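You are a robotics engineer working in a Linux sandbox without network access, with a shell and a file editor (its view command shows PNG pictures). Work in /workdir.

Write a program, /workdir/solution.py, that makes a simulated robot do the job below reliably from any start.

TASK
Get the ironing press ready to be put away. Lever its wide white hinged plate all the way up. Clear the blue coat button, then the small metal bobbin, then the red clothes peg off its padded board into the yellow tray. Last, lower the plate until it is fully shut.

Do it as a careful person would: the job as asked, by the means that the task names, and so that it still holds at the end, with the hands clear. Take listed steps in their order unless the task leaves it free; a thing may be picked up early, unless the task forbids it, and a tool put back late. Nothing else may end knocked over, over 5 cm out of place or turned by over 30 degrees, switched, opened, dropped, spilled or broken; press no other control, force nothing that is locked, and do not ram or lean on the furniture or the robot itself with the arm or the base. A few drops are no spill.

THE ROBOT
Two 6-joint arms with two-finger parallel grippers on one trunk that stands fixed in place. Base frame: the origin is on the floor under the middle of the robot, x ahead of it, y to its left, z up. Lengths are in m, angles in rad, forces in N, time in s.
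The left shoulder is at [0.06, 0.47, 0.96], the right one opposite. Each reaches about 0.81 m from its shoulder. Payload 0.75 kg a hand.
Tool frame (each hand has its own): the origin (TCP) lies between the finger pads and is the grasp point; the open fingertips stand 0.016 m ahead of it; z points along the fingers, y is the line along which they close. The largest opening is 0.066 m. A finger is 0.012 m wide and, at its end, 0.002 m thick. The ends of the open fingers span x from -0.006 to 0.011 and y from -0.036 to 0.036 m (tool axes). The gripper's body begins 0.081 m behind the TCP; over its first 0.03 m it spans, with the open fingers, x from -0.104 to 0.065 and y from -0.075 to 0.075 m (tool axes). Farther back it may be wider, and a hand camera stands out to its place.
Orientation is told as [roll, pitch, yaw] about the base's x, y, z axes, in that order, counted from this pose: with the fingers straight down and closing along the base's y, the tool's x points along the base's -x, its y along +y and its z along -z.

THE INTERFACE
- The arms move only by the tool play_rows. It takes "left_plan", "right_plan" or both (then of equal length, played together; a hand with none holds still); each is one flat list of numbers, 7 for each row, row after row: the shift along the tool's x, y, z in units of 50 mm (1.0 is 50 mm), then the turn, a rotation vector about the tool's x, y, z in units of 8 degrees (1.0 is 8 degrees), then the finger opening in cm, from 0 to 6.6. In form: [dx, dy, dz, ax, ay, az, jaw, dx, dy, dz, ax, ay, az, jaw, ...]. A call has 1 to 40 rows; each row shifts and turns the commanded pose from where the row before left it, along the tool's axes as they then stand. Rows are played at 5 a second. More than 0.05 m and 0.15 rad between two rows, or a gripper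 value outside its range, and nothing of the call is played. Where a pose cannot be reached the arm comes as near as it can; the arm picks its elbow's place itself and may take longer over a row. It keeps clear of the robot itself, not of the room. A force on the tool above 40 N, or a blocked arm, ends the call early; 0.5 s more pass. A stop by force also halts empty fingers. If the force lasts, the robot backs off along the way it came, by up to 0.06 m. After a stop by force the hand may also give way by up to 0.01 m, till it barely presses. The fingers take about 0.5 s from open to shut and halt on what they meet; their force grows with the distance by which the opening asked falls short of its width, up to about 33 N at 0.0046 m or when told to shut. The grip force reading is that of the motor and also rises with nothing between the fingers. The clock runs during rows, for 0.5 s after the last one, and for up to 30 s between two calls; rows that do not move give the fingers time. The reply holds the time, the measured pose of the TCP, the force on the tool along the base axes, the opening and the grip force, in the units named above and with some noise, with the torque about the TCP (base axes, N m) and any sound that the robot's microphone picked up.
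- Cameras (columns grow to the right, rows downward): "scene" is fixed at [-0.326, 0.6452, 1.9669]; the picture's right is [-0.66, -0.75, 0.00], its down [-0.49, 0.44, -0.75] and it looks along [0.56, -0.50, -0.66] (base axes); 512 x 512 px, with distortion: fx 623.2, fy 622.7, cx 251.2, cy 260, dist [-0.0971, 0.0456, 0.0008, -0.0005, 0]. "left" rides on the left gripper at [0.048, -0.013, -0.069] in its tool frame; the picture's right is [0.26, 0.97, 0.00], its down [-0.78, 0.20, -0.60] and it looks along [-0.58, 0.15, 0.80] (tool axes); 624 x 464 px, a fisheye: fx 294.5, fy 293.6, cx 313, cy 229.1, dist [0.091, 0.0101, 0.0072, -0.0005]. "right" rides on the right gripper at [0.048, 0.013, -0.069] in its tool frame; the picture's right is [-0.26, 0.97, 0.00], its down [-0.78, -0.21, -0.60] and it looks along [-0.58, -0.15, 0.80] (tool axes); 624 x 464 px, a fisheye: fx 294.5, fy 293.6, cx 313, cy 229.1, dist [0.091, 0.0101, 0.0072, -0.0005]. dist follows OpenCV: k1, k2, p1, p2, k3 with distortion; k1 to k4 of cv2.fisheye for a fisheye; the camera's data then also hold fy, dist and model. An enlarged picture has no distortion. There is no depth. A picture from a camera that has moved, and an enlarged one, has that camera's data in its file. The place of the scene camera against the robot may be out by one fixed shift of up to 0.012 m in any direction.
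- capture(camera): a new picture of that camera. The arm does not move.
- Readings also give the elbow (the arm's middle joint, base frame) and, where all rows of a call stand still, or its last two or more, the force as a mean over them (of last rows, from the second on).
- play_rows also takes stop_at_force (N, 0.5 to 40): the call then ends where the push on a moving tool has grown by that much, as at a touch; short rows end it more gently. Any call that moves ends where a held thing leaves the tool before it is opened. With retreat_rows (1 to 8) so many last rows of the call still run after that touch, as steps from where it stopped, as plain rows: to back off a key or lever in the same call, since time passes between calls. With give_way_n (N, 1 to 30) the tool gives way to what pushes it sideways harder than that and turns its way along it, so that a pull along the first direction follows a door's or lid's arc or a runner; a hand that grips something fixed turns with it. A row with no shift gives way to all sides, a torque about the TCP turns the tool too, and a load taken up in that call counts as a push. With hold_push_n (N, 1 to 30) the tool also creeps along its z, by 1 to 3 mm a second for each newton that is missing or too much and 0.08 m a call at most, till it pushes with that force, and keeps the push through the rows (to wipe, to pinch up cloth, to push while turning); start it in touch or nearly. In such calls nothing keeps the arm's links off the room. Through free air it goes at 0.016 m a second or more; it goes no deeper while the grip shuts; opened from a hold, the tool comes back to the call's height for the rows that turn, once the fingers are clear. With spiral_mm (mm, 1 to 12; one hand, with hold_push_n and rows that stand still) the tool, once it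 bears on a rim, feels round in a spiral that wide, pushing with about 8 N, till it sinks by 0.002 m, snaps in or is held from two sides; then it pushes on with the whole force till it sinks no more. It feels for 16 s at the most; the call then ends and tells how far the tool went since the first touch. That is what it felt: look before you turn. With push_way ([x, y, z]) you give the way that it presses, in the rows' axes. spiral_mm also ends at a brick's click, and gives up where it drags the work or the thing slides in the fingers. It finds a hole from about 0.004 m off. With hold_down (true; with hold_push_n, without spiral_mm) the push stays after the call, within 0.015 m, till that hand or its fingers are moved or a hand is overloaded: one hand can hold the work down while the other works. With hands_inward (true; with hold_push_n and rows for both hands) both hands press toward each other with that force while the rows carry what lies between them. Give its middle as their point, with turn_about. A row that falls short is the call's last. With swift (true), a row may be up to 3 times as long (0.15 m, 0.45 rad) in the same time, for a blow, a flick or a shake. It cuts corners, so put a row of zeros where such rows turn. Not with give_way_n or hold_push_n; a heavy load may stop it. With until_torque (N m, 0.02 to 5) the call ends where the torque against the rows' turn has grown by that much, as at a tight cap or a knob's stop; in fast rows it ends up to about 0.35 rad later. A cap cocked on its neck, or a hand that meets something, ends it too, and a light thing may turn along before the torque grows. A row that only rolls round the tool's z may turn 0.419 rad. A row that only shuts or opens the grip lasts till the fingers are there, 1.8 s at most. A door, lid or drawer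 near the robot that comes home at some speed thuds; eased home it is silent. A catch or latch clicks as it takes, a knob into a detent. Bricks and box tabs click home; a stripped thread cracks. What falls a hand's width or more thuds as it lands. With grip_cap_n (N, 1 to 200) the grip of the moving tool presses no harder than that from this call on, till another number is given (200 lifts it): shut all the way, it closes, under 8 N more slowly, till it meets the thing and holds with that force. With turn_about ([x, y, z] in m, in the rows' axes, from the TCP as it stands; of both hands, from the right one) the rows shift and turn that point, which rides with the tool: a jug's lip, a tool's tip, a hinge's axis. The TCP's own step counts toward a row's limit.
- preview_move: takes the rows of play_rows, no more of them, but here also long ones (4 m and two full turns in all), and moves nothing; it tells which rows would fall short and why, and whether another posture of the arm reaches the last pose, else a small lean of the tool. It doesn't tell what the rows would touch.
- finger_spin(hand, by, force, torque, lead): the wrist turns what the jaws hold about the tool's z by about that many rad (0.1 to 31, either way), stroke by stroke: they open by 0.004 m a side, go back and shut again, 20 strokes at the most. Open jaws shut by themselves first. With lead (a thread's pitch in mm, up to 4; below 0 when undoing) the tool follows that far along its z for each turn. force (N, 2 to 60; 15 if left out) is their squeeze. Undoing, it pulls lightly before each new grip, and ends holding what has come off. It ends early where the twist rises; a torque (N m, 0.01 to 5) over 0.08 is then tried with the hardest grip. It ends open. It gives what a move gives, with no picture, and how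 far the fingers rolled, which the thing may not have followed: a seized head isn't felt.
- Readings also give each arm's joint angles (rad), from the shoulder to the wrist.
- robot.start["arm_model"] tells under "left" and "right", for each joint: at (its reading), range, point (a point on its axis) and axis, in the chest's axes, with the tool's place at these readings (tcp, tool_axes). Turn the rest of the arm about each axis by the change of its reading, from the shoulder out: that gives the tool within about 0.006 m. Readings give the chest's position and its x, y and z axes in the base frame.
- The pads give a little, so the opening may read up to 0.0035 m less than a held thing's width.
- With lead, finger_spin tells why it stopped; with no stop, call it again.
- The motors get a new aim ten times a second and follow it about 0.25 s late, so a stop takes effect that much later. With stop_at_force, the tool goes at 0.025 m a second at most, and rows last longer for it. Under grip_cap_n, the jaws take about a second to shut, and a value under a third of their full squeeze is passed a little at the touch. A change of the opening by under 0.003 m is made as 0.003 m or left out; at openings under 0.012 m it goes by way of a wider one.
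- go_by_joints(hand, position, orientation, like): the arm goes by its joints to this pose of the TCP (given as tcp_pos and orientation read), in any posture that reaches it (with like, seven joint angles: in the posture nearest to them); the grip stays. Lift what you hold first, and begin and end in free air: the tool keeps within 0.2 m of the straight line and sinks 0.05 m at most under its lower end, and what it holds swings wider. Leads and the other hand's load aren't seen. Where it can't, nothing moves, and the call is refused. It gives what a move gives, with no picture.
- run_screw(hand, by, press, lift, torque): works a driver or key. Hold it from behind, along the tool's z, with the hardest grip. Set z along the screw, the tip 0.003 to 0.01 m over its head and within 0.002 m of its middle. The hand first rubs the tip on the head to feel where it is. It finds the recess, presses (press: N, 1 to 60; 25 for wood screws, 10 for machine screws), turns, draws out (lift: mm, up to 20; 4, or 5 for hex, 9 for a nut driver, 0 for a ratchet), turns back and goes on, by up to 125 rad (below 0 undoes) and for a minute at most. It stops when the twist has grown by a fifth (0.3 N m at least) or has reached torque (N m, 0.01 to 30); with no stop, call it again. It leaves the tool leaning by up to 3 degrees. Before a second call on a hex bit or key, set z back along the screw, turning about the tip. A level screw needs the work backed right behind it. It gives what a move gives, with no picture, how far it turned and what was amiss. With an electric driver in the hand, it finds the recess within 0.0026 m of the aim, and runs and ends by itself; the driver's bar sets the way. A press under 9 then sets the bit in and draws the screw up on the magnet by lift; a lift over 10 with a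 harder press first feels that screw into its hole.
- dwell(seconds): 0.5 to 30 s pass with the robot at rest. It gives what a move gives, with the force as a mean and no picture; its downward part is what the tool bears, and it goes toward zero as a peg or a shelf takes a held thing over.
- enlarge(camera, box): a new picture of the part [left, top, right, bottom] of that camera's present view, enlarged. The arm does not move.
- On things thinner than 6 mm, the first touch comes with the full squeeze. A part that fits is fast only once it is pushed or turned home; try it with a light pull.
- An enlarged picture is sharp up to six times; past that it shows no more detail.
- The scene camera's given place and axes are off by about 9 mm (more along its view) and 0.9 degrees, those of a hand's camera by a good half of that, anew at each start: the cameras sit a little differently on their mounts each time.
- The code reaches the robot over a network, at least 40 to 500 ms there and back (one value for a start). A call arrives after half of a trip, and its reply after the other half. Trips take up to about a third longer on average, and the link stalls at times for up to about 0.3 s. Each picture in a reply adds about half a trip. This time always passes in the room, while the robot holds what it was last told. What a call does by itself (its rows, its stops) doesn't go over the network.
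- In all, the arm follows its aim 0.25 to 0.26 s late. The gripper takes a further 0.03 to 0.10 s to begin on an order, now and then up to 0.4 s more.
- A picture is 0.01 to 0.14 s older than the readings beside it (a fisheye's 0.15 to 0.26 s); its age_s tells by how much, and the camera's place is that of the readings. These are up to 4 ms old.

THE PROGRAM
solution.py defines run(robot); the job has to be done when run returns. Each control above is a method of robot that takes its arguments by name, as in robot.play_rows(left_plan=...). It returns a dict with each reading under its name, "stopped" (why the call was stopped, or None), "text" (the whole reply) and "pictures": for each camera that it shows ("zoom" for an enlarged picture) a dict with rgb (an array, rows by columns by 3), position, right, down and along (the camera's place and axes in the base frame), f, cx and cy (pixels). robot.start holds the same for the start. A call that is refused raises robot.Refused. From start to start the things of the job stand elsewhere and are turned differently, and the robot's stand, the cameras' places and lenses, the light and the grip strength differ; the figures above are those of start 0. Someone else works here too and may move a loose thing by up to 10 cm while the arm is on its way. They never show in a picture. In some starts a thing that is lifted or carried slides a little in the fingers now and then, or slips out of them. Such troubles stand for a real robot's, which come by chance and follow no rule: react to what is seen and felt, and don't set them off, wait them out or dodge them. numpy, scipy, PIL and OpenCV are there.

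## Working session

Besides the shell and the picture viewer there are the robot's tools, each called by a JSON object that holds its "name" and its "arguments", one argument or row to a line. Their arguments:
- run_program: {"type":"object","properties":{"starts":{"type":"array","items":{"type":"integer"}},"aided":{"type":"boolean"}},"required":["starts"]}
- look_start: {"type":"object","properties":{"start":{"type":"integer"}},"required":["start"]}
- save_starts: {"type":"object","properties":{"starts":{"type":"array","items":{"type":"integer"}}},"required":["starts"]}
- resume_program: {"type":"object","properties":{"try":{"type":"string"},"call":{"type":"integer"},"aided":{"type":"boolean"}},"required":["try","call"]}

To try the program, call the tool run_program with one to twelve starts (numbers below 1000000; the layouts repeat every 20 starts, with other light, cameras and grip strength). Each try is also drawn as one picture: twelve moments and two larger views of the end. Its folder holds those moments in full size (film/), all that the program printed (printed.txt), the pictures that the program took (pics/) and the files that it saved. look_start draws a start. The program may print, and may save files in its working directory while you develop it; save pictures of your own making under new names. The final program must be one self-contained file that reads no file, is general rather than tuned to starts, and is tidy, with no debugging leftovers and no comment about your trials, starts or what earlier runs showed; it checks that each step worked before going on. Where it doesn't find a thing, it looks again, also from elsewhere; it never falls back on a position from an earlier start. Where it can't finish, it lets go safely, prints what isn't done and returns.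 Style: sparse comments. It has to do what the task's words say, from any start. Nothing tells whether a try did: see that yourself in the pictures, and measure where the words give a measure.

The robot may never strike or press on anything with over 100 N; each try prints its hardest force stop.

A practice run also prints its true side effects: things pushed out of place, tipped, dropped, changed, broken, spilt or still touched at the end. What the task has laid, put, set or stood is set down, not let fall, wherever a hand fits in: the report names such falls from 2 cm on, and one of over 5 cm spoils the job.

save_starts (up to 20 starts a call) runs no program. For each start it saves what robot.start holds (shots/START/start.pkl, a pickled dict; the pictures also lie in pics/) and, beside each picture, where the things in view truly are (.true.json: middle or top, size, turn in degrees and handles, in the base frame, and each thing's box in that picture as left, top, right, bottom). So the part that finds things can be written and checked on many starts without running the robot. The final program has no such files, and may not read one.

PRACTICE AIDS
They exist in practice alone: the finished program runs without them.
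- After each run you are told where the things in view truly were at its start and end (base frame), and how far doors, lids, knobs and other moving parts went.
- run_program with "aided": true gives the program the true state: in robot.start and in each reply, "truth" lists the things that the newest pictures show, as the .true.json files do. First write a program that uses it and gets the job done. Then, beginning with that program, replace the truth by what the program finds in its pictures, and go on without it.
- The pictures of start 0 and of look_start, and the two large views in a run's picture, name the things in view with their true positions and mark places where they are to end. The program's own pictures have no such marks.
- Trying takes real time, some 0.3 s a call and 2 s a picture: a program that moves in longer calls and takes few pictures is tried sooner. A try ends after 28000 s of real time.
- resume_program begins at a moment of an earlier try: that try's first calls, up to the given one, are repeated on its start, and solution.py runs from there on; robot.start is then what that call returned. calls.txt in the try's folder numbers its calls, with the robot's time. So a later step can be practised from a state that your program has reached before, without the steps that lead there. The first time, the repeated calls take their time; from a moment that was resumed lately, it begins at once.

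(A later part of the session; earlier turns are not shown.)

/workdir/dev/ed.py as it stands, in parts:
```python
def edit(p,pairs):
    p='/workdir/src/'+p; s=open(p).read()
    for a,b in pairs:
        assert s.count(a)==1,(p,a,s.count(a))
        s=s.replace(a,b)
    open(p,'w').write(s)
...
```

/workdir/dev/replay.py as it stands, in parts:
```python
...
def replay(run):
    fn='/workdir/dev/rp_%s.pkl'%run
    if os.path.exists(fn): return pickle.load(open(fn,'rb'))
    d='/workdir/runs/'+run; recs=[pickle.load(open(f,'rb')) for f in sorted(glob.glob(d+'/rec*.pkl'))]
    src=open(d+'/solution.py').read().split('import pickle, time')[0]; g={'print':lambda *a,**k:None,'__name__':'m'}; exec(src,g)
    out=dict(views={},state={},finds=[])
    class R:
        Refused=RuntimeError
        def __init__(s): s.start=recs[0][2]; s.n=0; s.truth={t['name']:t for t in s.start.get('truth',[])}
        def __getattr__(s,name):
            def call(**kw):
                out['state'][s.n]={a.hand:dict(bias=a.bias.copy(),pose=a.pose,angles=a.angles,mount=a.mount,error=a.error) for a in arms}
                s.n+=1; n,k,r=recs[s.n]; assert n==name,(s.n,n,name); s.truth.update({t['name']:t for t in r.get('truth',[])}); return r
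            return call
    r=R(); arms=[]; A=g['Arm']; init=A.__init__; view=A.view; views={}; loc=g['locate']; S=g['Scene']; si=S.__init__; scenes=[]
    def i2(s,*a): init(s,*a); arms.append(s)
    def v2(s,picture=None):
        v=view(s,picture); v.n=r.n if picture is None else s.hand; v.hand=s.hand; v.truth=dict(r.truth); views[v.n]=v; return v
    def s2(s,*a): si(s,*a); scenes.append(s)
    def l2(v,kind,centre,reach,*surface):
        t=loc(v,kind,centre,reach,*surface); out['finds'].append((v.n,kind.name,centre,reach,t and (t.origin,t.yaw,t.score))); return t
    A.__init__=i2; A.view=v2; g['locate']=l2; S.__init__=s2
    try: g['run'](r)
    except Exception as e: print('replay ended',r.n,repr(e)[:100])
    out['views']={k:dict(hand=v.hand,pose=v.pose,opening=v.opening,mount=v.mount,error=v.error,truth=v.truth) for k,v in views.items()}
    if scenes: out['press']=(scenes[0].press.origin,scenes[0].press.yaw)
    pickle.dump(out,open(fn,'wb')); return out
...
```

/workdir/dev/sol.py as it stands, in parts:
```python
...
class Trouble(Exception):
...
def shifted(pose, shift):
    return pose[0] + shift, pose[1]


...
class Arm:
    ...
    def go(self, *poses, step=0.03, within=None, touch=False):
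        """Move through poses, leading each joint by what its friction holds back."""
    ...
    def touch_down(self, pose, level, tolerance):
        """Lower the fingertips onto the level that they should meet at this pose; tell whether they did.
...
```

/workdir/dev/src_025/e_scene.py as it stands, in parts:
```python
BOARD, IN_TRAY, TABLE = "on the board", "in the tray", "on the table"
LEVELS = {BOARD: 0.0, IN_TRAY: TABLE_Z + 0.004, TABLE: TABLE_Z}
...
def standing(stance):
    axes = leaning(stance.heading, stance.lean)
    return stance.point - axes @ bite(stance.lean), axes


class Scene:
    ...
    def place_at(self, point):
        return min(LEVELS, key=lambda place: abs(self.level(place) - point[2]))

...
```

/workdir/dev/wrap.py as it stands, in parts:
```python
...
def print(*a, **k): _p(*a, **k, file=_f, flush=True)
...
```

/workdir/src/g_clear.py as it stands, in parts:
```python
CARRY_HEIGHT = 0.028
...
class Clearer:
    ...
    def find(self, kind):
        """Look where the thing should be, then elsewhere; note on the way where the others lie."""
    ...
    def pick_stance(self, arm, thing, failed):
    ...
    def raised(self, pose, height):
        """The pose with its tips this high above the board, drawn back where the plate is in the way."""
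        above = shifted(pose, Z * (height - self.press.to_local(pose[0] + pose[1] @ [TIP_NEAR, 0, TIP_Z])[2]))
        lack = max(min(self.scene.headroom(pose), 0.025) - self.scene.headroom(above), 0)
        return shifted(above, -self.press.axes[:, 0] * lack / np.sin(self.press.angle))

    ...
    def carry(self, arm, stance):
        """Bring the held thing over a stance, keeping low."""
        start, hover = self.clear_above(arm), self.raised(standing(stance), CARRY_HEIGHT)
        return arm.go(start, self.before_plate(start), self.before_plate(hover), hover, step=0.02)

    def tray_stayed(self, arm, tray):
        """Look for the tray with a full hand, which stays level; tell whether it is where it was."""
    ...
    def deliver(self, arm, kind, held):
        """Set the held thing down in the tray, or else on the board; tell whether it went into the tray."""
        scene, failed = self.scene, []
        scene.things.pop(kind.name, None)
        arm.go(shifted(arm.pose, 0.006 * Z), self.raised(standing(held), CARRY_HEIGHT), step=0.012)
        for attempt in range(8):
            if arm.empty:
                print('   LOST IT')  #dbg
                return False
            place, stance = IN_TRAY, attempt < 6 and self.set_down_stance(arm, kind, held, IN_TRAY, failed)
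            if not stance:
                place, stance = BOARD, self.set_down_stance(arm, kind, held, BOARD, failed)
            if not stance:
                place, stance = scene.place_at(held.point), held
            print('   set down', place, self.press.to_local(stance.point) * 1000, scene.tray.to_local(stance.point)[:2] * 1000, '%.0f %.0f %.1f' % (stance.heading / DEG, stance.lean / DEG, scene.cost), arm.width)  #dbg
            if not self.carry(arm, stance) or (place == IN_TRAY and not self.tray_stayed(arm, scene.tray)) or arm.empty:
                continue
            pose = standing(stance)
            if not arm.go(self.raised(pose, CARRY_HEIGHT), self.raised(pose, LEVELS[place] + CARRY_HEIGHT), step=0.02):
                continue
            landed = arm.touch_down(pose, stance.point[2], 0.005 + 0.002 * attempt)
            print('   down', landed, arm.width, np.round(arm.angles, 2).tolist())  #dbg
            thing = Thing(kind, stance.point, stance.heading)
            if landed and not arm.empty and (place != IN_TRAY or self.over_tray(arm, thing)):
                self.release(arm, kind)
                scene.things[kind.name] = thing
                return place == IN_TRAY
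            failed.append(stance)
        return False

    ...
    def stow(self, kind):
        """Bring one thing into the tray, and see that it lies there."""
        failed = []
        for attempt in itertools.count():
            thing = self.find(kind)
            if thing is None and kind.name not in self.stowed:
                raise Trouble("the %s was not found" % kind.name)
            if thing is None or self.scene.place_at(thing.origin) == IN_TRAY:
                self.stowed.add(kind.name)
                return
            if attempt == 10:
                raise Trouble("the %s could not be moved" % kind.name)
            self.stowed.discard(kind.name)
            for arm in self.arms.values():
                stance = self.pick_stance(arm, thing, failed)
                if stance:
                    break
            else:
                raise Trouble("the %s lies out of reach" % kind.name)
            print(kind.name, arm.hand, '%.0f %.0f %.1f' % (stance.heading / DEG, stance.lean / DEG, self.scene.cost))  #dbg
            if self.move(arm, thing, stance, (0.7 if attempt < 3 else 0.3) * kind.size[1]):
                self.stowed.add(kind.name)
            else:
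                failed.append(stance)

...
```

```bash
cd /workdir && bash dev/build.sh && cat src/e_scene.py src/z_run.py src/d_arm.py
```

```text
BOARD, IN_TRAY, TABLE = "on the board", "in the tray", "on the table"
LEVELS = {BOARD: 0.0, IN_TRAY: TABLE_Z + 0.004, TABLE: TABLE_Z}
TRAY_WALL = 0.004

Stance = namedtuple("Stance", "point heading lean")


def block(low, high, step):
    """Points that fill a box."""
    grid = np.meshgrid(*[np.linspace(a, b, int((b - a) / step) + 2) for a, b in zip(low, high)])
    return np.stack(grid, -1).reshape(-1, 3)


HAND_BODY = np.vstack([block([-0.025, -0.075, -0.115], [0.025, 0.075, -0.081], 0.025),
                       block([-0.112, -0.023, -0.14], [-0.04, 0.023, -0.094], 0.025),
                       block([0.04, -0.025, -0.10], [0.065, 0.025, -0.081], 0.025),
                       block([0.04, -0.02, -0.08], [0.052, 0.02, -0.068], 0.025),
                       block([-0.04, -0.04, -0.25], [0.04, 0.04, -0.115], 0.04)])


def finger_points(opening):
    finger = np.vstack([line(FINGER_HULL[a], FINGER_HULL[b], 14) for a, b in ((0, 5), (1, 3), (2, 4), (1, 6))])
    return np.vstack([(finger + Y * opening / 2) * [1, side, 1] for side in (-1, 1)])


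def bite(lean):
    """In the tool frame: the point of a surface whose thing the leaning fingertips pinch best."""
    ahead = 0.005 * max(1 - lean / (45 * DEG), 0)
    return np.array([TIP_NEAR - ahead * np.cos(lean), 0, TIP_Z + ahead * np.sin(lean)])


def standing(stance):
    axes = leaning(stance.heading, stance.lean)
    return stance.point - axes @ bite(stance.lean), axes


class Scene:
    """What is known of the press, the tray and the loose things."""

    def __init__(self, press):
        self.press, self.tray, self.things = press, None, {}

    def level(self, place):
        return self.press.origin[2] + LEVELS[place]

    def place_at(self, point):
        return min(LEVELS, key=lambda place: abs(self.level(place) - point[2]))

    def surface(self, place, margin=0.0):
        def shows(points, eye):
            local = self.press.to_local(points)
            if place == BOARD:
                inside = (abs(local[..., :2]) < [BOARD_X - 0.004 + margin, BOARD_Y - 0.004 + margin]).all(-1)
                return inside & ~hidden_by_plate(self.press, eye, points)
            beyond = (abs(self.tray.to_local(points)[..., :2]) - TRAY.size[:2] / 2).max(-1) if self.tray else 1.0
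            if place == IN_TRAY:
                return beyond < margin
            return (local[..., 0] < -BOARD_X + margin) & (beyond > 0.005)
        return shows

    def lookalikes(self, kind):
        """Under glare the other things can pass for metal."""
        return [thing for thing in self.things.values() if kind is BOBBIN and thing.kind is not BOBBIN]

    def search(self, view, kind, place):
        if place == IN_TRAY:
            centre, reach = self.tray.origin, 0.09
        else:
            centre, reach = self.press.to_base([0 if place == BOARD else -0.25, 0.05, 0]), 0.35
        centre = np.r_[centre[:2], self.level(place)]
        return locate(view, kind, centre, reach, self.surface(place), self.lookalikes(kind))

    def search_near(self, view, thing, reach):
        surface = self.surface(self.place_at(thing.origin), 0.008)
        return locate(view, thing.kind, thing.origin, reach, surface, self.lookalikes(thing.kind))

    def search_tray(self, view):
        """Update the pose of the tray and of what lies in it, if the view shows enough of it."""
        centre = self.press.to_base([-0.25, 0.1, TABLE_Z])
        tray = locate(view, TRAY, centre, 0.35, lambda points, eye: True)
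        tray = tray and locate(view, TRAY, tray.origin, 0.03, lambda points, eye: True)
        if tray is None:
            return False
        rim = tray.to_base(block(TRAY.size * [-0.5, -0.5, 1], TRAY.size * [0.5, 0.5, 1], 0.01))
        seen = np.mean(sample(view.free(), view.project(rim)) > 0.99)
        print('      tray', self.press.to_local(tray.origin) * 1000, '%.1f deg score %.2f seen %.2f' % (tray.yaw / DEG, tray.score, seen))  #dbg
        if seen < 0.65:
            return False
        if self.tray:
            turn = (tray.yaw - self.tray.yaw + np.pi / 2) % np.pi - np.pi / 2
            tray = Thing(TRAY, tray.origin, self.tray.yaw + turn)
            for name, thing in self.things.items():
                if self.place_at(thing.origin) == IN_TRAY:
                    origin = tray.to_base(self.tray.to_local(thing.origin))
                    self.things[name] = Thing(thing.kind, origin, thing.yaw + turn)
        self.tray = tray
        return True

    def room(self, points, floor=None, skip=None):
        """How far these points stay from everything but one surface and one thing."""
        local, plate = self.press.to_local(points), self.press.to_plate(points, self.press.angle)
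        gaps = [box_distance(plate, PLATE_LOW, PLATE_HIGH),
                box_distance(plate, BAR - [0.01, BAR_HALF + 0.01, 0.01], BAR + [0.05, BAR_HALF + 0.01, 0.01]),
                box_distance(local, [BOARD_X, -BOARD_Y, TABLE_Z], HINGE + [0.05, BOARD_Y, 0.03])]
        if floor != BOARD:
            gaps.append(box_distance(local, [-BOARD_X, -BOARD_Y, TABLE_Z], [BOARD_X, BOARD_Y, 0]))
        if floor is None:
            gaps.append(local[..., 2] - TABLE_Z)
        in_tray = self.tray.to_local(points)
        from_wall = abs((abs(in_tray[..., :2]) - TRAY.size[:2] / 2).max(-1) + TRAY_WALL / 2) - TRAY_WALL / 2
        gaps.append(np.maximum(from_wall, in_tray[..., 2] - TRAY.size[2]))
        gaps += [thing.distance(points) for name, thing in self.things.items() if name != skip]
        return np.min(gaps)

    def headroom(self, pose):
        body = self.press.to_plate(pose[0] + HAND_BODY @ pose[1].T, self.press.angle)
        return box_distance(body, np.r_[BAR[0] - 0.01, PLATE_LOW[1:]], PLATE_HIGH).min()

    def best_stance(self, arm, kind, place, opening, choices, load=None):
        """Of (stance, cost) choices, the one that suits the arm and leaves the most room; None if none will do."""
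        fingers, ranked = finger_points(opening), []
        for stance, cost in choices:
            tcp, axes = standing(stance)
            body = self.room(tcp + HAND_BODY @ axes.T, None, kind.name)
            tips = self.room(tcp + fingers @ axes.T, place, kind.name)
            held = 1.0 if load is None else self.room(tcp + load @ axes.T, place, kind.name)
            if body > 0.003 and min(tips, held) > -0.003:
                lack = np.maximum([0.03 - body, 0.014 - body, 0.006 - tips, 0.014 - held], 0)
                ranked.append((cost + lack @ [30, 150, 400, 300], stance))
        best = (np.inf, None)
        for cost, stance in sorted(ranked, key=lambda choice: choice[0]):
            if cost >= best[0]:
                break
            cost += self.strain(arm, standing(stance))
            if cost < best[0]:
                best = cost, stance
        self.cost = best[0]  #dbg
        return best[1]

    def strain(self, arm, pose):
        """The cost of the arm's posture: high near a joint's end, a straight elbow or wrist, or the plate."""
        if np.linalg.norm(arm.to_wrist(pose)) > arm.joints.reach:
            return np.inf
        angles, miss = arm.joints.solve(pose, np.array([-arm.heading_to(pose[0]), 0.4, 1.5, 0, 1.0, 0]))
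        spare = np.min(abs(angles[:, None] - arm.joints.range))
        forearm = self.room(line(*arm.joints.chain(angles)[1][[2, 4]], 6))
        elbow, wrist = angles[2], angles[4]
        if miss > 0.0005 or spare < 0.06 or elbow < 0.4 or wrist < 0.15 or forearm < 0.055:
            return np.inf
        return 10 * (max(0.9 - elbow, 0) + max(0.45 - wrist, 0) + max(0.2 - spare, 0)) + 0.5 * abs(angles[3])


def survey(robot, arms):
    """Find the press and how far it is open, and calibrate both arms on it."""
    firsts = [arm.view(robot.start["pictures"][arm.hand]) for arm in arms]
    for height, inward in ((1.2, 35), (1.26, 35), (1.26, 22), (1.15, 35), (1.2, 48)):
        views = []
        for arm, first in zip(arms, firsts):
            stand_back(arm, height, inward * DEG)
            views.append(arm.view())
            arm.mount = views[-1].mount = fit_mount([first, views[-1]])
        press = search_press(views)
        if press is None:
            continue
        press = fit_press(views, press)
        press.angle = plate_angle(views, press, -3 * DEG, PLATE_TRAVEL + 5 * DEG)
        print('press', press.origin * 1000, '%.1f' % (press.yaw / DEG), press.angle and '%.1f' % (press.angle / DEG), arms[0].mount[:3] * 1000)  #dbg
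        if press.angle is not None:
            for arm, view in zip(arms, views):
                arm.calibrate(view, press)
            return press
    raise Trouble("the press was not found")


def run(robot):
    arms = left, right = Arm(robot, "left"), Arm(robot, "right")
    to_do = ["raise the plate"] + ["put the %s into the tray" % kind.name for kind in LOOSE] + ["shut the plate"]
    try:
        press = survey(robot, arms)
        lever, clearer = Lever(right, left, press), Clearer(arms, press)
        lever.open()
        to_do.pop(0)
        for kind in LOOSE:
            clearer.stow(kind)
            to_do.pop(0)
        clearer.confirm()
        for arm in arms:
            stand_back(arm)
        lever.shut()
        print("Done: the button, the bobbin and the peg are in the tray, and the press is shut.")
    except (Trouble, robot.Refused) as trouble:
        print("Stopped because %s. Not done: %s." % (trouble, "; ".join(to_do)))
FRICTION_LAG, MOST_LAG = np.array([0.005, 0.013, 0.008, 0.003, 0.007, 0.005]), 0.04
SOFTNESS = 1 / np.array([150, 125, 300, 70, 110, np.inf])
BIAS_SPREAD = np.r_[[0.02, 0.012, 0.012], [0.8 * DEG] * 3, np.array([1.2, 0.8, 0.8, 2.2, 2.2, 2.2]) * DEG]
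BIAS_DRIFT = np.r_[[0.002] * 3, [0.6 * DEG] * 3, np.zeros(6)]
VIEW_SLACK = np.r_[[0.0005] * 3, [0.15 * DEG] * 3]


def difference(goal, pose):
    return np.r_[goal[0] - pose[0], rotvec(goal[1] @ pose[1].T)]


def nudged(pose, twist):
    return pose[0] + twist[:3], rot(twist[3:]) @ pose[1]


def shifted(pose, shift):
    return pose[0] + shift, pose[1]


class Joints:
    """Kinematics of one arm."""

    def __init__(self, start, hand):
        model = start["arm_model"][hand]
        chest, axes = np.array(start["chest position"]), np.array(start["chest axes"])
        self.used = np.ptp(model["range"], axis=1) > 0.1
        self.zero, self.range = np.array(model["at"])[self.used], np.array(model["range"])[self.used]
        self.points = np.array(model["point"])[self.used] @ axes + chest
        self.axes = unit(np.array(model["axis"])[self.used] @ axes)
        self.tool = np.array(model["tcp"]) @ axes + chest, (np.array(model["tool_axes"]) @ axes).T
        self.reach = np.linalg.norm(self.points[[2, 4]] - self.points[[1, 2]], axis=1).sum()

    def chain(self, angles):
        """The tool's pose, and a point on each joint's axis with its direction."""
        turn, shift, points, axes = np.eye(3), np.zeros(3), [], []
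        for point, axis, own in zip(self.points, self.axes, rot(self.axes * (angles - self.zero)[:, None])):
            points.append(turn @ point + shift)
            axes.append(turn @ axis)
            shift, turn = shift + turn @ (point - own @ point), turn @ own
        return (turn @ self.tool[0] + shift, turn @ self.tool[1]), np.array(points), np.array(axes)

    def forward(self, angles):
        """The tool's pose and Jacobian."""
        pose, points, axes = self.chain(angles)
        return pose, np.vstack([np.cross(axes, pose[0] - points).T, axes.T])

    def solve(self, pose, angles):
        """Joint angles for a pose, and by how much they miss it."""
        weight = np.r_[1, 1, 1, 0.2, 0.2, 0.2]
        for _ in range(40):
            reached, jacobian = self.forward(angles)
            miss, jacobian = difference(pose, reached) * weight, jacobian * weight[:, None]
            if np.linalg.norm(miss) < 3e-5:
                break
            step = jacobian.T @ np.linalg.solve(jacobian @ jacobian.T + 1e-4 * np.eye(6), miss)
            angles = np.clip(angles + step * min(1, 0.3 / abs(step).max()), *self.range.T)
        return angles, np.linalg.norm(miss)


class Arm:
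    """One arm. Poses are true ones unless they are called read.

    The two differ by a bias (a shift, a turn of the tool, an offset of each joint), kept in a Kalman filter.
    """

    def __init__(self, robot, hand):
        self.robot, self.hand, self.joints = robot, hand, Joints(robot.start, hand)
        self.side = 1 if hand == "left" else -1
        self.mount, self.bias, self.doubt = np.zeros(6), np.zeros(12), np.diag(BIAS_SPREAD ** 2)
        self.lag = np.array([-FRICTION_LAG, FRICTION_LAG])
        self.jaw = OPEN
        self.take(robot.start)
        self.aim, self.learnt_at = self.read, self.angles

    def take(self, reply):
        self.read, self.width = read_pose(reply, self.hand), reply[self.hand + "_width"]
        self.force = np.array(reply[self.hand + "_contact_force"])
        self.angles = self.joints.solve(self.read, np.array(reply[self.hand + "_joint angles"])[self.joints.used])[0]

    def effect(self, angles):
        """The matrix that makes the tool's error out of the bias."""
        pose, jacobian = self.joints.forward(angles)
        return np.hstack([np.eye(6), np.vstack([jacobian[:3], pose[1].T @ jacobian[3:]])])

    @property
    def error(self):
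        return self.effect(self.angles) @ self.bias

    @property
    def pose(self):
        return true_pose(self.read, self.error)

    @property
    def empty(self):
        return self.width < 0.0015

    def as_read(self, pose, near=None):
        angles = self.angles if near is None else near
        for _ in range(2):
            error = self.effect(angles) @ self.bias
            read = pose[0] - error[:3], pose[1] @ rot(-error[3:])
            angles = self.joints.solve(read, angles)[0]
        return read, angles

    def error_modes(self, slack):
        """Independent modes of the tool's unknown error here, and what each tells of the bias."""
        self.doubt += np.diag(BIAS_DRIFT ** 2) * min(np.linalg.norm(self.angles - self.learnt_at), 1.0)
        self.learnt_at, effect = self.angles, self.effect(self.angles)
        modes = np.linalg.cholesky(effect @ self.doubt @ effect.T + np.diag(slack ** 2))
        return modes, np.linalg.solve(modes, effect @ self.doubt).T

    def calibrate(self, view, press):
        """Learn from the board's outline in a view taken here."""
        modes, gain = self.error_modes(VIEW_SLACK)
        fit = fit_error(view, press, self.error, modes)
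        if fit:
            self.bias += gain @ fit[0]
            self.doubt -= gain @ (np.eye(6) - fit[1]) @ gain.T
        return fit is not None

    def feel(self, way, distance, spread):
        """Learn from a touch that the tool lies this much farther along a direction."""
        modes, gain = self.error_modes(VIEW_SLACK * 0.1)
        seen = way @ modes[:3]
        gain = gain @ seen / np.sqrt(seen @ seen + spread ** 2)
        self.bias += gain * distance / np.sqrt(seen @ seen + spread ** 2)
        self.doubt -= np.outer(gain, gain)

    def view(self, picture=None):
        picture = picture or self.robot.capture(camera=self.hand)["pictures"][self.hand]
        return View(picture, self.read, self.width, self.mount, self.error)

    def play(self, aims, step=0.03, rest=1, **limits):
        """Send the aim through these read poses; tell whether it got to the end."""
        rows, last = [], self.aim
        for aim in aims:
            twist = difference(aim, last)
            count = int(max(np.linalg.norm(twist[:3]) / step, np.linalg.norm(twist[3:]) / (3.5 * step))) + 1
            for _ in range(count):
                rows.append((np.r_[twist[:3] @ last[1] / 0.05, twist[3:] @ last[1] / (8 * DEG)] / count,
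                             nudged(last, twist / count)))
                last = rows[-1][1]
        rows += [(np.zeros(6), last)] * rest
        for first in range(0, len(rows), 40):
            batch = rows[first:first + 40]
            plan = [float(value) for row, _ in batch for value in (*row, 100 * self.jaw)]
            reply = self.robot.play_rows(**{self.hand + "_plan": plan}, **limits)
            self.take(reply)
            self.aim = batch[-1][1]
            if reply["stopped"] or "out of reach" in reply["text"]:
                self.aim = self.read
                return False
        return True

    def lead(self, most=MOST_LAG):
        """How far each joint's aim lies beyond the joint."""
        return np.clip(self.joints.solve(self.aim, self.angles)[0] - self.angles, -most, most)

    def review(self, planned, start, last):
        """After a free move, learn the joints' lag. If that is far from the plan, the robot has another aim."""
        if abs(self.lead(np.inf) - planned).max() < 0.05:
            lead, middle = self.lead(), self.lag.mean(0)
            ways = [lead < middle, lead > middle] & (abs(self.angles - last) > 0.004)
            self.lag += 0.5 * ways * (lead - self.lag)
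        elif abs(self.angles - start).max() > 0.2:
            print('   RESYNC', self.hand, (self.lead(np.inf) - planned) * 1000)  #dbg
            self.aim = nudged(self.read, self.joints.forward(self.angles)[1] @ planned)

    def go(self, *poses, step=0.03, within=None, touch=False):
        """Move through poses, leading each joint by what its friction holds back."""
        for attempt in range(4):
            aims, start, angles, lead = [], self.angles, self.angles, self.lead()
            back, forth = (np.minimum(self.lag[0], lead), np.maximum(self.lag[1], lead)) if attempt else self.lag
            for pose in poses:
                before, (goal, angles) = angles, self.as_read(pose, angles)
                lead = np.where(abs(angles - before) > 0.0015, np.where(angles > before, forth, back), lead)
                aims.append(nudged(goal, self.joints.forward(angles)[1] @ lead))
            if not self.play(aims, step):
                return False
            if not touch:
                self.review(lead, start, before)
            if within is None or np.linalg.norm(self.read[0] - goal[0]) < within:
                break
            poses = poses[-1:]
        return True

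    def push(self, poses, forces):
        """Move through close poses while the tool exerts these forces."""
        turn = self.as_read(poses[-1])[1] - self.angles
        friction = self.lag.mean(0) + np.clip(turn / 0.01, -1, 1) * np.diff(self.lag, axis=0)[0] / 2
        angles, aims = self.angles, []
        for pose, force in zip(poses, forces):
            read, angles = self.as_read(pose, angles)
            jacobian = self.joints.forward(angles)[1]
            aims.append(nudged(read, jacobian @ (friction + SOFTNESS * (force @ jacobian[:3]))))
        return self.play(aims, rest=0)

    def lowest_tip(self):
        tcp, axes = self.pose
        tips = [[x, y * self.width / 2, TIP_Z] for x in (TIP_NEAR, TIP_FAR) for y in (-1, 1)]
        return (tcp + tips @ axes.T)[:, 2].min()

    def touch_down(self, pose, level, tolerance):
        """Lower the fingertips onto the level that they should meet at this pose; tell whether they did.

        The aim sinks on the way the arm yields, so that the tips press straight down and drag nothing.
        """
        above = shifted(pose, 0.007 * Z)
        if not self.go(above, step=0.015, within=0.002) or np.linalg.norm(self.pose[0] - above[0]) > 0.009:
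            print('      NOT ABOVE', (self.pose[0] - above[0]) * 1000, self.lead(1) * 1000)  #dbg
            return False
        jacobian = self.joints.forward(self.angles)[1]
        sink = jacobian @ (SOFTNESS * jacobian[2])
        via = [pose]
        for depth in (0.008, 0.014, 0.020):
            if not self.go(*via, nudged(pose, -depth * sink / sink[2]), step=0.005, touch=True):
                return False
            print('      touch', depth, (self.pose[0] - pose[0]) * 1000, 'tip %.1f' % (1000 * (self.lowest_tip() - level)), self.force)  #dbg
            if self.pose[0][2] - pose[0][2] + depth > 0.005:
                return self.lowest_tip() - level < tolerance
            via = []
        return False

    def set_jaw(self, opening, **limits):
        self.jaw = opening
        for _ in range(4):
            before = self.width
            self.play([], rest=3, **limits)
            if abs(self.width - before) < 0.001 or abs(self.width - opening) < 0.001:
                break

    def heading_to(self, point):
        return np.arctan2(*(point - self.joints.points[1])[1::-1])

    def to_wrist(self, pose):
        """From the shoulder to the wrist."""
        hand = np.linalg.norm(self.joints.tool[0] - self.joints.points[4])
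        return pose[0] - hand * pose[1][:, 2] - self.joints.points[1]
```

```bash
cd /workdir && cat src/c_things.py src/f_job.py
```

```text
def ramp(value, low, high):
    return np.clip((value - low) / (high - low), 0, 1)


def redness(rgb):
    return np.log((rgb[..., 0] + 8) / (rgb[..., 1] + 8))


def looks_blue(rgb, seen, _):
    """Nearer to violet than the board's cloth, which holds under glare too."""
    tint = np.log((rgb[..., 2] + 8) / (rgb[..., 1] + 8))
    return ramp(tint - max(np.median(tint[seen]), 0), 0.1, 0.22) * ramp(blueness(rgb), 0.2, 0.35)


def looks_red(rgb, *_):
    return ramp(redness(rgb), 0.5, 0.9)


def looks_yellow(rgb, *_):
    return ramp(-blueness(rgb), 0.6, 1.0) * (1 - ramp(redness(rgb), 0.4, 0.6))


def looks_metal(rgb, seen, step):
    """Neither blue, red nor yellow, and unlike the surface around it."""
    rgb = cv2.GaussianBlur(rgb, (0, 0), 0.0007 / step)
    filled = np.where(seen[..., None], rgb, np.median(rgb[seen], 0)).astype(np.uint8)
    around = cv2.medianBlur(filled, int(0.03 / step) * 2 + 1).astype(np.float32)
    unlike = abs(np.log((grey(rgb) + 8) / (grey(around) + 8))) + 2 * abs(blueness(rgb) - blueness(around))
    coloured = np.maximum(looks_blue(rgb, seen, step), looks_red(rgb))
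    coloured = cv2.dilate(coloured, np.ones((int(0.004 / step) | 1,) * 2))
    return ramp(unlike, 0.15, 0.55) * (1 - coloured) * (1 - looks_yellow(rgb))


Kind = namedtuple("Kind", "name size round looks least_score")
BUTTON = Kind("blue coat button", np.array([0.022, 0.022, 0.004]), True, looks_blue, 0.35)
BOBBIN = Kind("metal bobbin", np.array([0.021, 0.021, 0.012]), True, looks_metal, 0.45)
PEG = Kind("red clothes peg", np.array([0.074, 0.014, 0.011]), False, looks_red, 0.25)
TRAY = Kind("yellow tray", np.array([0.130, 0.100, 0.022]), False, looks_yellow, 0.4)
LOOSE = BUTTON, BOBBIN, PEG


class Thing(Frame):
    """A thing's origin is the middle of its foot; x runs along its length."""

    def __init__(self, kind, origin, yaw, score=1.0):
        super().__init__(origin, yaw)
        self.kind, self.score = kind, score

    def distance(self, points):
        local, size = self.to_local(points), self.kind.size
        if self.kind.round:
            local = np.stack([np.hypot(local[..., 0], local[..., 1]), 0 * local[..., 1], local[..., 2]], -1)
        return box_distance(local, size * [-0.5, -0.5, 0], size * [0.5, 0.5, 1])

    def outline(self):
        """Points around the thing's foot and top."""
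        size = self.kind.size
        if self.kind.round:
            ring = rot(np.outer(np.arange(8) * np.pi / 4, Z)) @ X
        else:
            ring = level_grid(np.linspace(-1, 1, 7), [-1, 1]).reshape(-1, 3)
        return self.to_base(np.vstack([ring * size / 2, ring * size / 2 + size * Z]))


def template(kind, yaw, step):
    """Weights that sum to one on a thing's top view and to minus one on a rim around it."""
    rim = 0.008 + 0.05 * kind.size[0]
    reach = np.arange(int((np.hypot(*kind.size[:2]) / 2 + rim) / step) + 1) * step
    across = np.r_[-reach[:0:-1], reach]
    away = Thing(kind, np.zeros(3), yaw).distance(level_grid(across, across, kind.size[2] / 2))
    inside, around = away <= 0, (away > 0) & (away < rim)
    return (inside / inside.sum() - around / around.sum()).astype(np.float32)


def likely_yaws(evidence):
    outlines = cv2.findContours((evidence.T > 0).astype(np.uint8), cv2.RETR_EXTERNAL, cv2.CHAIN_APPROX_SIMPLE)[0]
    outlines = sorted(outlines, key=cv2.contourArea, reverse=True)[:3]
    large = [o for o in outlines if cv2.contourArea(o) > 0.2 * cv2.contourArea(outlines[0])]
    return [cv2.minAreaRect(o)[2] * DEG - turn for o in large for turn in (0, np.pi / 2)]


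def locate(view, kind, centre, reach, surface, others=()):
    """Find a thing on the level of centre, apart from the others; surface tells which points of that level count."""
    step = max(0.0005, reach / 200, kind.size[1] / 80)
    across = np.arange(-reach - kind.size[0], reach + kind.size[0], step)
    grid = level_grid(across, across) + centre
    eye, free, layers = view.camera()[0], view.free(), []
    for height in (0.0015, kind.size[2] - 0.0015):
        points = grid + height * Z
        pixels = view.project(points)
        behind = eye + (points - eye) * (eye[2] - centre[2]) / max(eye[2] - centre[2] - height, 1e-3)
        seen = (sample(free, pixels) > 0.99) & surface(behind, eye)
        if not seen.any():
            return None
        layers.append(((kind.looks(sample(view.rgb, pixels), seen, step) - 0.5) * seen).astype(np.float32))
    best, near = None, (abs(grid - centre) <= reach).all(-1)
    for other in others:
        near &= other.distance(grid) > 0.004
    for yaw in [0.0] if kind.round else likely_yaws(layers[1]):
        scores = cv2.filter2D(np.min(layers, 0), -1, template(kind, yaw, step), borderType=cv2.BORDER_CONSTANT) * near
        peak = np.unravel_index(scores.argmax(), scores.shape)
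        if scores[peak] > (best.score if best else kind.least_score):
            best = Thing(kind, grid[peak], yaw, scores[peak])
    return best


GRIP_ASIDE, GRIP_DEPTH = -0.065, 0.004
BAR_WIDTH_AT_TCP, FINGER_TAPER = 0.0155, 0.21
ELBOW_STEP, SLACK = 0.0025, np.array([0.02, 0.015, 0.02, 0.12, 0.12, 0.12])
SWINGS = np.linspace(-0.2, 1.2, 15)


def stand_back(arm, height=1.2, inward=35 * DEG):
    y, lean = (0.2, 30) if arm.side > 0 else (-0.25, 35)
    arm.jaw = OPEN
    arm.go((np.array([0.25, y, height]), leaning(-arm.side * inward, lean * DEG)))


class Lever:
    """Moves the plate by its bar with one arm, while the other arm's camera watches."""

    def __init__(self, arm, watcher, press):
        self.arm, self.watcher, self.press = arm, watcher, press
        self.push, self.swing, self.tipped = 12.0, 0.0, 0.0

    def look(self, expected, calibrate=True):
        view, self.press.angle = self.watcher.view(), expected
        if calibrate and expected > 30 * DEG:
            self.watcher.calibrate(view, self.press)
        angle = plate_angle([view], self.press, expected - 9 * DEG, expected + 9 * DEG)
        self.tipped = tipping(view, self.press)
        print('   look: expected %.1f seen %s true %s tipped %.2f score %.2f' % (expected / DEG, angle and round(angle / DEG, 1), self.arm.robot.truth.get('ironing press plate', {}).get('now'), self.tipped / DEG, plate_angle.score.max()))  #dbg
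        self.press.angle = expected if angle is None else angle
        return angle is not None

    def handle_pose(self, angle, swing, depth=GRIP_DEPTH):
        """The tool on the bar. As swing grows, the wrist comes round towards the shoulder."""
        turn = rot(Y * (42 - 47 * swing) * DEG) @ rot(Z * (37 * swing - 10) * DEG)
        axes = self.press.axes @ turn @ np.array([-Y, -Z, X]).T
        return self.press.from_plate(BAR + GRIP_ASIDE * Y, angle) + depth * axes[:, 2], axes

    def stretch(self, angle, swing):
        return np.linalg.norm(self.arm.to_wrist(self.handle_pose(angle, swing)))

    def swing_for(self, angle, stretch):
        return np.interp(-stretch, [-self.stretch(angle, swing) for swing in SWINGS], SWINGS)

    def bar_depth(self):
        """The fingers taper, so their opening tells how deep the bar lies between them."""
        return (BAR_WIDTH_AT_TCP - self.arm.width) / FINGER_TAPER

    def held_bar(self):
        tcp, axes = self.arm.pose
        return tcp - np.clip(self.bar_depth(), -0.01, 0.025) * axes[:, 2]

    def report(self, tag):  #dbg
        print(tag, 'held %.1f true %s' % (self.press.angle_at(self.held_bar()) / DEG, self.arm.robot.truth.get('ironing press plate', {}).get('now')), 'F', np.round(self.arm.force).astype(int), 'w', self.arm.width, '%.2f' % self.arm.angles[2], 'bz', self.arm.robot.truth.get('coat button', {}).get('centre', [0] * 3)[2])  #dbg
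  #dbg
    def take_handle(self, stretch):
        """Grip the bar; tell whether that worked."""
        arm, angle = self.arm, self.press.angle
        self.swing = self.swing_for(angle, stretch)
        axes = self.handle_pose(angle, self.swing)[1]
        clear = -0.009 * (axes[:, 1] @ self.press.axes @ rot(Y * angle) @ X) * axes[:, 1]
        arm.jaw, depth = 0.056, GRIP_DEPTH
        arm.go(shifted(self.handle_pose(angle, self.swing, -0.075), clear))
        if 10 * DEG < angle < 40 * DEG:
            arm.calibrate(arm.view(), self.press)
        for _ in range(5):
            if not arm.go(shifted(self.handle_pose(angle, self.swing, depth), clear), step=0.015, within=0.005):
                return False
            arm.set_jaw(0.0, grip_cap_n=15)
            self.report('grip %.2f' % self.swing)  #dbg
            if 0.008 < arm.width < 0.02 and abs(self.bar_depth() - GRIP_DEPTH) < 0.007:
                break
            depth += 0.012 if arm.width < 0.008 else -0.012 if arm.width > 0.02 else GRIP_DEPTH - self.bar_depth()
            arm.set_jaw(0.045)
        else:
            return False
        arm.set_jaw(0.0, grip_cap_n=26)
        self.look(angle)
        print('   shift', (self.press.from_plate(BAR, self.press.angle) - self.held_bar()) * 1000)  #dbg
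        for way in self.press.axes.T[[0, 2]]:
            arm.feel(way, way @ (self.press.from_plate(BAR, self.press.angle) - self.held_bar()), 0.001)
        return True

    def lift(self):
        """Lift with the elbow bending all the way, so that its friction takes from the force reading.

        The last degrees go in small, watched steps: at its stop the plate stalls or begins to tip the press.
        Tell whether it got there.
        """
        arm, angle, swing = self.arm, self.press.angle, self.swing
        push, aside, seen, arrived = 0.0, 0.0, None, False
        for _ in range(30):
            goal = angle + np.clip(PLATE_TRAVEL + 0.4 * DEG - (seen or angle), 0.8 * DEG, 3 * DEG) if push else angle
            stretch = self.stretch(angle, swing) - ELBOW_STEP * (0.4 if seen and goal - angle < DEG else 1)
            further = self.swing_for(goal, stretch)
            if further > 1.0 and angle < PLATE_TRAVEL - 4 * DEG:
                break
            offset = np.clip(difference(arm.pose, self.handle_pose(angle, swing)), -SLACK, SLACK)
            rows = line([angle, swing, push], [goal, min(further, 1.1), push or self.push], 6)[1:]
            done = arm.push([nudged(self.handle_pose(a, s), offset) for a, s, _ in rows],
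                            [p * self.press.tangent(a) + aside * self.press.axes[:, 1] for a, _, p in rows])
            before, angle = angle, self.press.angle_at(self.held_bar())
            self.report('goal %.1f push %.1f sw %.2f' % (goal / DEG, rows[-1, 2], further))  #dbg
            if angle > PLATE_TRAVEL - 12 * DEG:
                was, seen = seen, self.look(seen or angle, seen is None) and self.press.angle
                still = was and seen and seen - was < 0.25 * DEG
                stalled = self.tipped > 0.25 * DEG or (still and push > self.push + 0.8)
                arrived = seen > PLATE_TRAVEL + (-1.5 if stalled else 1.7 if done else -0.3) * DEG
            too_far = angle > PLATE_TRAVEL + 4 * DEG or (seen and self.tipped > DEG)
            if arrived or too_far or not done or arm.width < 0.006:
                break
            if angle - before > 2 * DEG:
                self.push = push
            push = min(rows[-1, 2] + 1.5 * (goal - angle) / DEG, 32.0)
            swing = min(self.swing_for(angle, stretch), 1.1)
            aside = np.clip(aside + 0.4 * (arm.force @ self.press.axes[:, 1] - 20), 0, 8)
        arm.push([arm.pose], [0.3 * self.push * self.press.tangent(angle)])
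        self.report('relaxed')  #dbg
        self.press.angle = min(seen or angle, PLATE_TRAVEL)
        return arrived

    def leave_handle(self, way):
        """Let go with the finger that could move the plate back the farther from the bar."""
        arm = self.arm
        arm.set_jaw(max(arm.jaw, 0.024))
        tcp, axes = arm.pose
        arm.jaw = 0.05
        beside = tcp - way * 0.011 * axes[:, 1] - 0.01 * axes[:, 2]
        arm.go((beside, axes), step=0.005)
        arm.go((beside - 0.065 * axes[:, 2], axes), step=0.015)
        self.report('left')  #dbg
        stand_back(arm)

    def work(self, stretch, stroke, way):
        """Take the bar, make a stroke and let go, come what may; tell whether the stroke got to its end."""
        gripped = False
        try:
            gripped = self.take_handle(stretch)
            return gripped and stroke()
        finally:
            self.leave_handle(way if gripped else 0)

    def open(self):
        for attempt in range(6):
            arrived = self.work(min(0.546, self.stretch(PLATE_TRAVEL, 1.0) + 0.06), self.lift, 1)
            top = self.press.angle
            enough = top - 1 * DEG if arrived else PLATE_TRAVEL + (1.5 if attempt < 3 else -0.5) * DEG
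            if self.look(top) and self.press.angle > enough:
                self.press.angle = min(self.press.angle, PLATE_TRAVEL)
                return
        raise Trouble("the plate would not go all the way up")

    def lower(self):
        """Lower the plate and press it onto the board; tell whether it came to rest there."""
        arm, start, done = self.arm, self.press.angle, True
        way = line([start, self.swing], [3 * DEG, 0.25], int(start / DEG) + 8)[1:]
        for part in np.array_split(way, len(way) // 24 + 1):
            done = done and arm.play([arm.as_read(self.handle_pose(*point))[0] for point in part])
            self.report('down')  #dbg
        angle, push, rests = self.press.angle_at(self.held_bar()), 2.0, False
        for _ in range(16 if done else 0):
            offset = np.clip(difference(arm.pose, self.handle_pose(angle, 0.25)), -SLACK, SLACK)
            angles = np.linspace(angle, angle - 1 * DEG, 5)[1:]
            done = arm.push([nudged(self.handle_pose(a, 0.25), offset) for a in angles],
                            [-push * self.press.tangent(a) for a in angles])
            before, angle = angle, self.press.angle_at(self.held_bar())
            self.report('press %d' % push)  #dbg
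            stalled = before - angle < 0.25 * DEG
            rests = not done or (stalled and push >= (max(self.push - 11, 5.0) if angle < 1.5 * DEG else 16.0))
            if rests:
                break
            push += 3.0 if stalled else 0.0
        arm.push([arm.pose], [-2 * self.press.tangent(angle)])
        self.report('relaxed')  #dbg
        self.press.angle = max(angle, 0.0)
        return rests

    def shut(self):
        for _ in range(3):
            rests = self.work(max(0.51, self.stretch(self.press.angle, SWINGS[-1]) + 0.005), self.lower, -1)
            felt = self.press.angle
            self.look(felt)
            if rests and (felt + self.press.angle) / 2 < 1.5 * DEG:
                return
        raise Trouble("the plate would not shut fully")
```

```bash
cd /workdir && for d in runs/022_* runs/026_* runs/027_*; do [ -f $d/log.txt ] && echo $d && awk '/set down in the tray/{f=1; print substr($0,1,90); next} /touch|NOT ABOVE|LOST/{f=0} f&&/ tray /{print}' $d/log.txt; done | head -150
```

```text
runs/022_start24
   set down in the tray [-186.8  200.8  -81. ] [34. 19.] -41 16 0.8 0.0203
      tray [-202.1  235.   -85. ] 90.0 deg score 0.54 seen 0.66
   set down in the tray [-186.6  263.2  -81. ] [-25.  19.] -26 16 0.6 0.0202
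      tray [-201.6  238.5  -85. ] -87.7 deg score 0.63 seen 0.80
   set down in the tray [-203.2  242.   -81. ] [0. 0.] 5 8 2.3 0.0131
      tray [-203.7  243.3  -85. ] -85.2 deg score 0.58 seen 0.96
runs/022_start26
   set down in the tray [-192.9  164.1  -81. ] [-34. -19.] -49 24 1.1 0.0205
      tray [-210.  199.  -85.] -90.0 deg score 0.69 seen 0.84
   set down in the tray [-188.7  223.   -81. ] [ 25. -19.] -3 24 0.9 0.0202
      tray [-206.5  196.6  -85. ] -88.2 deg score 0.41 seen 0.51
      tray [-207.   197.9  -85. ] 90.0 deg score 0.51 seen 0.82
   set down in the tray [-220.9  201.7  -81. ] [-0. 11.] -93 8 2.0 0.0131
      tray [-208.2  200.2  -85. ] -88.6 deg score 0.44 seen 0.80
runs/022_start29
   set down in the tray [-189.2  176.3  -81. ] [25. 19.] -15 24 1.0 0.0203
      tray [-207.4  201.8  -85. ] -87.1 deg score 0.50 seen 0.62
      tray [-207.4  201.8  -85. ] -86.3 deg score 0.61 seen 0.94
   set down in the tray [-191.7  229.4  -81. ] [-25.  19.] -15 16 1.1 0.0199
      tray [-208.6  203.6  -85. ] -86.8 deg score 0.62 seen 0.77
   set down in the tray [-228.9  208.5  -81. ] [ -0. -19.] -89 16 2.2 0.0133
      tray [-212.4  208.9  -85. ] -85.6 deg score 0.53 seen 0.87
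runs/022_start32
   set down in the tray [-170.3  174.3  -81. ] [-25. -19.] 2 16 0.7 0.0205
      tray [-187.6  201.1  -85. ] 90.0 deg score 0.62 seen 0.77
   set down in the tray [-171.3  227.6  -81. ] [ 25. -19.] 2 16 0.8 0.0201
      tray [-189.4  202.8  -85. ] 90.0 deg score 0.48 seen 0.57
      tray [-189.9  202.8  -85. ] 90.0 deg score 0.67 seen 0.87
   set down in the tray [-191.1  201.1  -81. ] [0. 0.] 2 8 2.5 0.013
      tray [-191.1  201.1  -85. ] -90.0 deg score 0.53 seen 0.91
runs/022_start33
   set down in the tray [-168.7  176.9  -81. ] [25. 19.] -5 24 0.8 0.0205
      tray [-187.3  200.6  -85. ] -87.7 deg score 0.53 seen 0.64
      tray [-189.   201.9  -85. ] -88.8 deg score 0.71 seen 0.90
   set down in the tray [-168.8  228.7  -81. ] [-25.  19.] -5 16 0.7 0.0202
      tray [-186.   203.6  -85. ] -88.7 deg score 0.54 seen 0.66
   set down in the tray [-208.5  203.4  -81. ] [ -0. -19.] -80 8 2.4 0.0131
      tray [-190.7  201.9  -85. ] 90.0 deg score 0.50 seen 0.85
runs/022_start36
   set down in the tray [-169.  176.  -81.] [-25. -19.] -17 24 0.9 0.0204
      tray [-187.4  199.2  -85. ] -88.5 deg score 0.46 seen 0.52
      tray [-189.2  201.   -85. ] 90.0 deg score 0.67 seen 0.83
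   set down in the tray [-170.2  227.7  -81. ] [ 25. -19.] -2 16 0.8 0.0202
      tray [-186.2  199.2  -85. ] -88.5 deg score 0.50 seen 0.61
      tray [-187.4  199.2  -85. ] -89.2 deg score 0.68 seen 0.89
   set down in the tray [-206.4  199.2  -81. ] [-0. 19.] -92 8 2.6 0.0133
      tray [-188.7  197.5  -85. ] -90.0 deg score 0.47 seen 0.84
runs/026_start48
   set down in the tray [-183.7  132.7  -81. ] [34. 19.] -47 24 0.7 0.0208
      tray [-203.6  168.5  -85. ] 90.0 deg score 0.65 seen 0.75
   set down in the tray [-186.9  191.7  -81. ] [-25.  19.] -18 16 0.8 0.02
      tray [-205.3  166.2  -85. ] 90.0 deg score 0.41 seen 1.00
   set down in the tray [-218.   166.3  -81. ] [  0. -11.] -93 8 1.7 0.013
runs/026_start50
   set down in the tray [-168.4  177.6  -81. ] [-25. -19.] -8 24 0.8 0.0203
      tray [-187.4  199.2  -85. ] -88.4 deg score 0.46 seen 0.58
      tray [-187.9  200.9  -85. ] 90.0 deg score 0.64 seen 0.87
   set down in the tray [-171.8  231.1  -81. ] [ 25. -19.] -8 16 0.8 0.0199
      tray [-190.9  206.2  -85. ] 90.0 deg score 0.50 seen 0.62
      tray [-191.4  206.7  -85. ] 90.0 deg score 0.72 seen 0.96
   set down in the tray [-203.1  200.7  -81. ] [-12.  11.] -82 8 2.4 0.0129
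      tray [-192.6  209.2  -85. ] -89.1 deg score 0.45 seen 0.80
runs/027_start45
   set down in the tray [-186.5  335.9  -81. ] [-34.  19.] 36 32 1.2 0.0203
   set down in the tray [-184.2  278.1  -81. ] [25. 19.] -39 16 0.5 0.0203
      tray [-204.9  302.8  -85. ] 90.0 deg score 0.53 seen 0.60
      tray [-204.9  301.5  -85. ] 90.0 deg score 0.64 seen 0.91
   set down in the tray [-185.2  335.9  -81. ] [-34.  19.] 36 32 1.4 0.0189
      tray [-206.7  302.8  -85. ] 90.0 deg score 0.44 seen 0.55
   set down in the tray [-224.4  303.5  -81. ] [ -0. -19.] -99 40 2.1 0.0133
      tray [-206.8  310.3  -85. ] -88.9 deg score 0.46 seen 0.61
      tray [-206.8  312.5  -85. ] -88.1 deg score 0.56 seen 0.81
   set down in the tray [-225.8  311.6  -81. ] [ -0. -19.] -98 40 2.1 0.0133
      tray [-207.3  309.7  -85. ] -88.2 deg score 0.43 seen 0.58
      tray [-207.3  308.5  -85. ] -88.4 deg score 0.51 seen 0.76
runs/027_start47
   set down in the tray [-192.1  135.6  -81. ] [-34. -19.] -47 16 1.1 0.0204
      tray [-211.4  170.4  -85. ] 90.0 deg score 0.42 seen 0.84
   set down in the tray [-193.5  195.9  -81. ] [ 25. -19.] -17 16 1.6 0.0187
      tray [-208.4  170.5  -85. ] 88.3 deg score 0.57 seen 0.73
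   set down in the tray [-211.9  169.2  -81. ] [0. 0.] -2 40 2.8 0.0131
      tray [-211.9  172.2  -85. ] 90.0 deg score 0.44 seen 0.72
runs/027_start48
   set down in the tray [-182.3  134.2  -81. ] [-34. -19.] -47 24 0.6 0.0203
      tray [-202.1  167.8  -85. ] 90.0 deg score 0.57 seen 0.67
   set down in the tray [-180.6  197.5  -81. ] [ 25. -19.] 13 32 1.6 0.019
      tray [-198.1  171.8  -85. ] -86.9 deg score 0.50 seen 0.72
   set down in the tray [-200.9  165.8  -81. ] [-12.   0.] 29 40 2.4 0.013
runs/027_start51
```

```bash
cd /workdir/dev && cat > /tmp/e1.py <<'EOF'
import sys; sys.path.insert(0, '/workdir/dev')
from ed import edit
edit('/workdir/src/e_scene.py', [
("""        if seen < 0.65:
            return False
""", """        agrees = self.tray and np.linalg.norm(tray.origin - self.tray.origin) < 0.006
        if seen < (0.45 if agrees else 0.65):
            return False
""")])
edit('/workdir/src/g_clear.py', [
("""        scene, failed = self.scene, []
        scene.things.pop(kind.name, None)
        arm.go(shifted(arm.pose, 0.006 * Z), self.raised(standing(held), CARRY_HEIGHT), step=0.012)
""", """        scene, source, failed = self.scene, self.scene.place_at(held.point), []
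        scene.things.pop(kind.name, None)
        arm.go(shifted(arm.pose, 0.006 * Z), self.raised(standing(held), LEVELS[source] + CARRY_HEIGHT), step=0.012)
"""),
("""                place, stance = scene.place_at(held.point), held
""", """                place, stance = source, held
"""),
("""            if not self.carry(arm, stance) or (place == IN_TRAY and not self.tray_stayed(arm, scene.tray)) or arm.empty:
                continue
            pose = standing(stance)
            if not arm.go(self.raised(pose, CARRY_HEIGHT), self.raised(pose, LEVELS[place] + CARRY_HEIGHT), step=0.02):
                continue
            landed = arm.touch_down(pose, stance.point[2], 0.005 + 0.002 * attempt)
""", """            pose, levels = standing(stance), [LEVELS[place]]
            if attempt or not source == place == IN_TRAY:
                if not self.carry(arm, stance) or (place == IN_TRAY and not self.tray_stayed(arm, scene.tray)):
                    continue
                levels.insert(0, LEVELS[BOARD])
            if arm.empty or not arm.go(*[self.raised(pose, level + CARRY_HEIGHT) for level in levels], step=0.02):
                continue
            landed = arm.touch_down(pose, stance.point[2], 0.005 + 0.002 * attempt)
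"""),
("""        \"\"\"Bring one thing into the tray, and see that it lies there.\"\"\"
        failed = []
        for attempt in itertools.count():
            thing = self.find(kind)
            if thing is None and kind.name not in self.stowed:
                raise Trouble("the %s was not found" % kind.name)
            if thing is None or self.scene.place_at(thing.origin) == IN_TRAY:
                self.stowed.add(kind.name)
                return
            if attempt == 10:
                raise Trouble("the %s could not be moved" % kind.name)
            self.stowed.discard(kind.name)
            for arm in self.arms.values():
                stance = self.pick_stance(arm, thing, failed)
                if stance:
                    break
            else:
                raise Trouble("the %s lies out of reach" % kind.name)
""", """        \"\"\"Set one thing down in the tray, and see that it lies there. One that slipped is taken up again.\"\"\"
        failed = []
        for attempt in itertools.count():
            thing = self.find(kind)
            in_tray = thing is None or self.scene.place_at(thing.origin) == IN_TRAY
            if in_tray and kind.name in self.stowed:
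                return
            if thing is None:
                raise Trouble("the %s was not found" % kind.name)
            self.stowed.discard(kind.name)
            for arm in self.arms.values():
                stance = attempt < (6 if in_tray else 10) and self.pick_stance(arm, thing, failed)
                if stance:
                    break
            else:
                if not in_tray:
                    raise Trouble("the %s could not be picked up" % kind.name)
                print("The %s slipped into the tray and stays as it fell." % kind.name)
                self.scene.things[kind.name] = thing
                self.stowed.add(kind.name)
                return
"""),
])
EOF
python /tmp/e1.py && sed -n '/def find/,/return found/p' ../src/g_clear.py
```

```text
Traceback (most recent call last):
  File "/tmp/e1.py", line 3, in <module>
    edit('/workdir/src/e_scene.py', [
    ~~~~^^^^^^^^^^^^^^^^^^^^^^^^^^^^^
  File "/workdir/dev/ed.py", line 2, in edit
    p='/workdir/src/'+p; s=open(p).read()
                           ~~~~^^^
FileNotFoundError: [Errno 2] No such file or directory: '/workdir/src//workdir/src/e_scene.py'
```

```bash
cd /workdir/dev && sed -i "s#'/workdir/src/#'#" /tmp/e1.py && python /tmp/e1.py && sed -n '/def find/,/return found/p' ../src/g_clear.py; cat s3.sh
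```

```text
    def find(self, kind):
        """Look where the thing should be, then elsewhere; note on the way where the others lie."""
        scene, strays, found = self.scene, [], None
        for view in self.views():
            known = scene.things.get(kind.name)
            for other in LOOSE:
                thing = scene.search(view, other, IN_TRAY if other.name in self.stowed else BOARD)
                thing = thing and scene.search_near(view, thing, 0.01)
                self.tell(other, thing)  #dbg
                if thing:
                    scene.things[other.name] = thing
            if scene.things.get(kind.name) is not known:
                return scene.things[kind.name]
            for thing in filter(None, [scene.search(view, kind, place) for place in LEVELS]):
                self.tell(kind, thing)  #dbg
                if is_sure(thing) or any(s.distance(thing.origin) < 0.005 for s in strays):
                    found = max(found or thing, thing, key=lambda t: t.score)
                strays.append(thing)
            if found and kind.name not in self.stowed:
                break
        return found
#!/bin/bash
grep -a "INJECT\|STOP\|RESYNC\|NOT ABOVE\|LOST\|set down\|   down \|landed\|width\|^blue\|^metal\|^red\|Stopped\|Done" /workdir/runs/$1/log.txt | cut -c1-${2:-110}
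```

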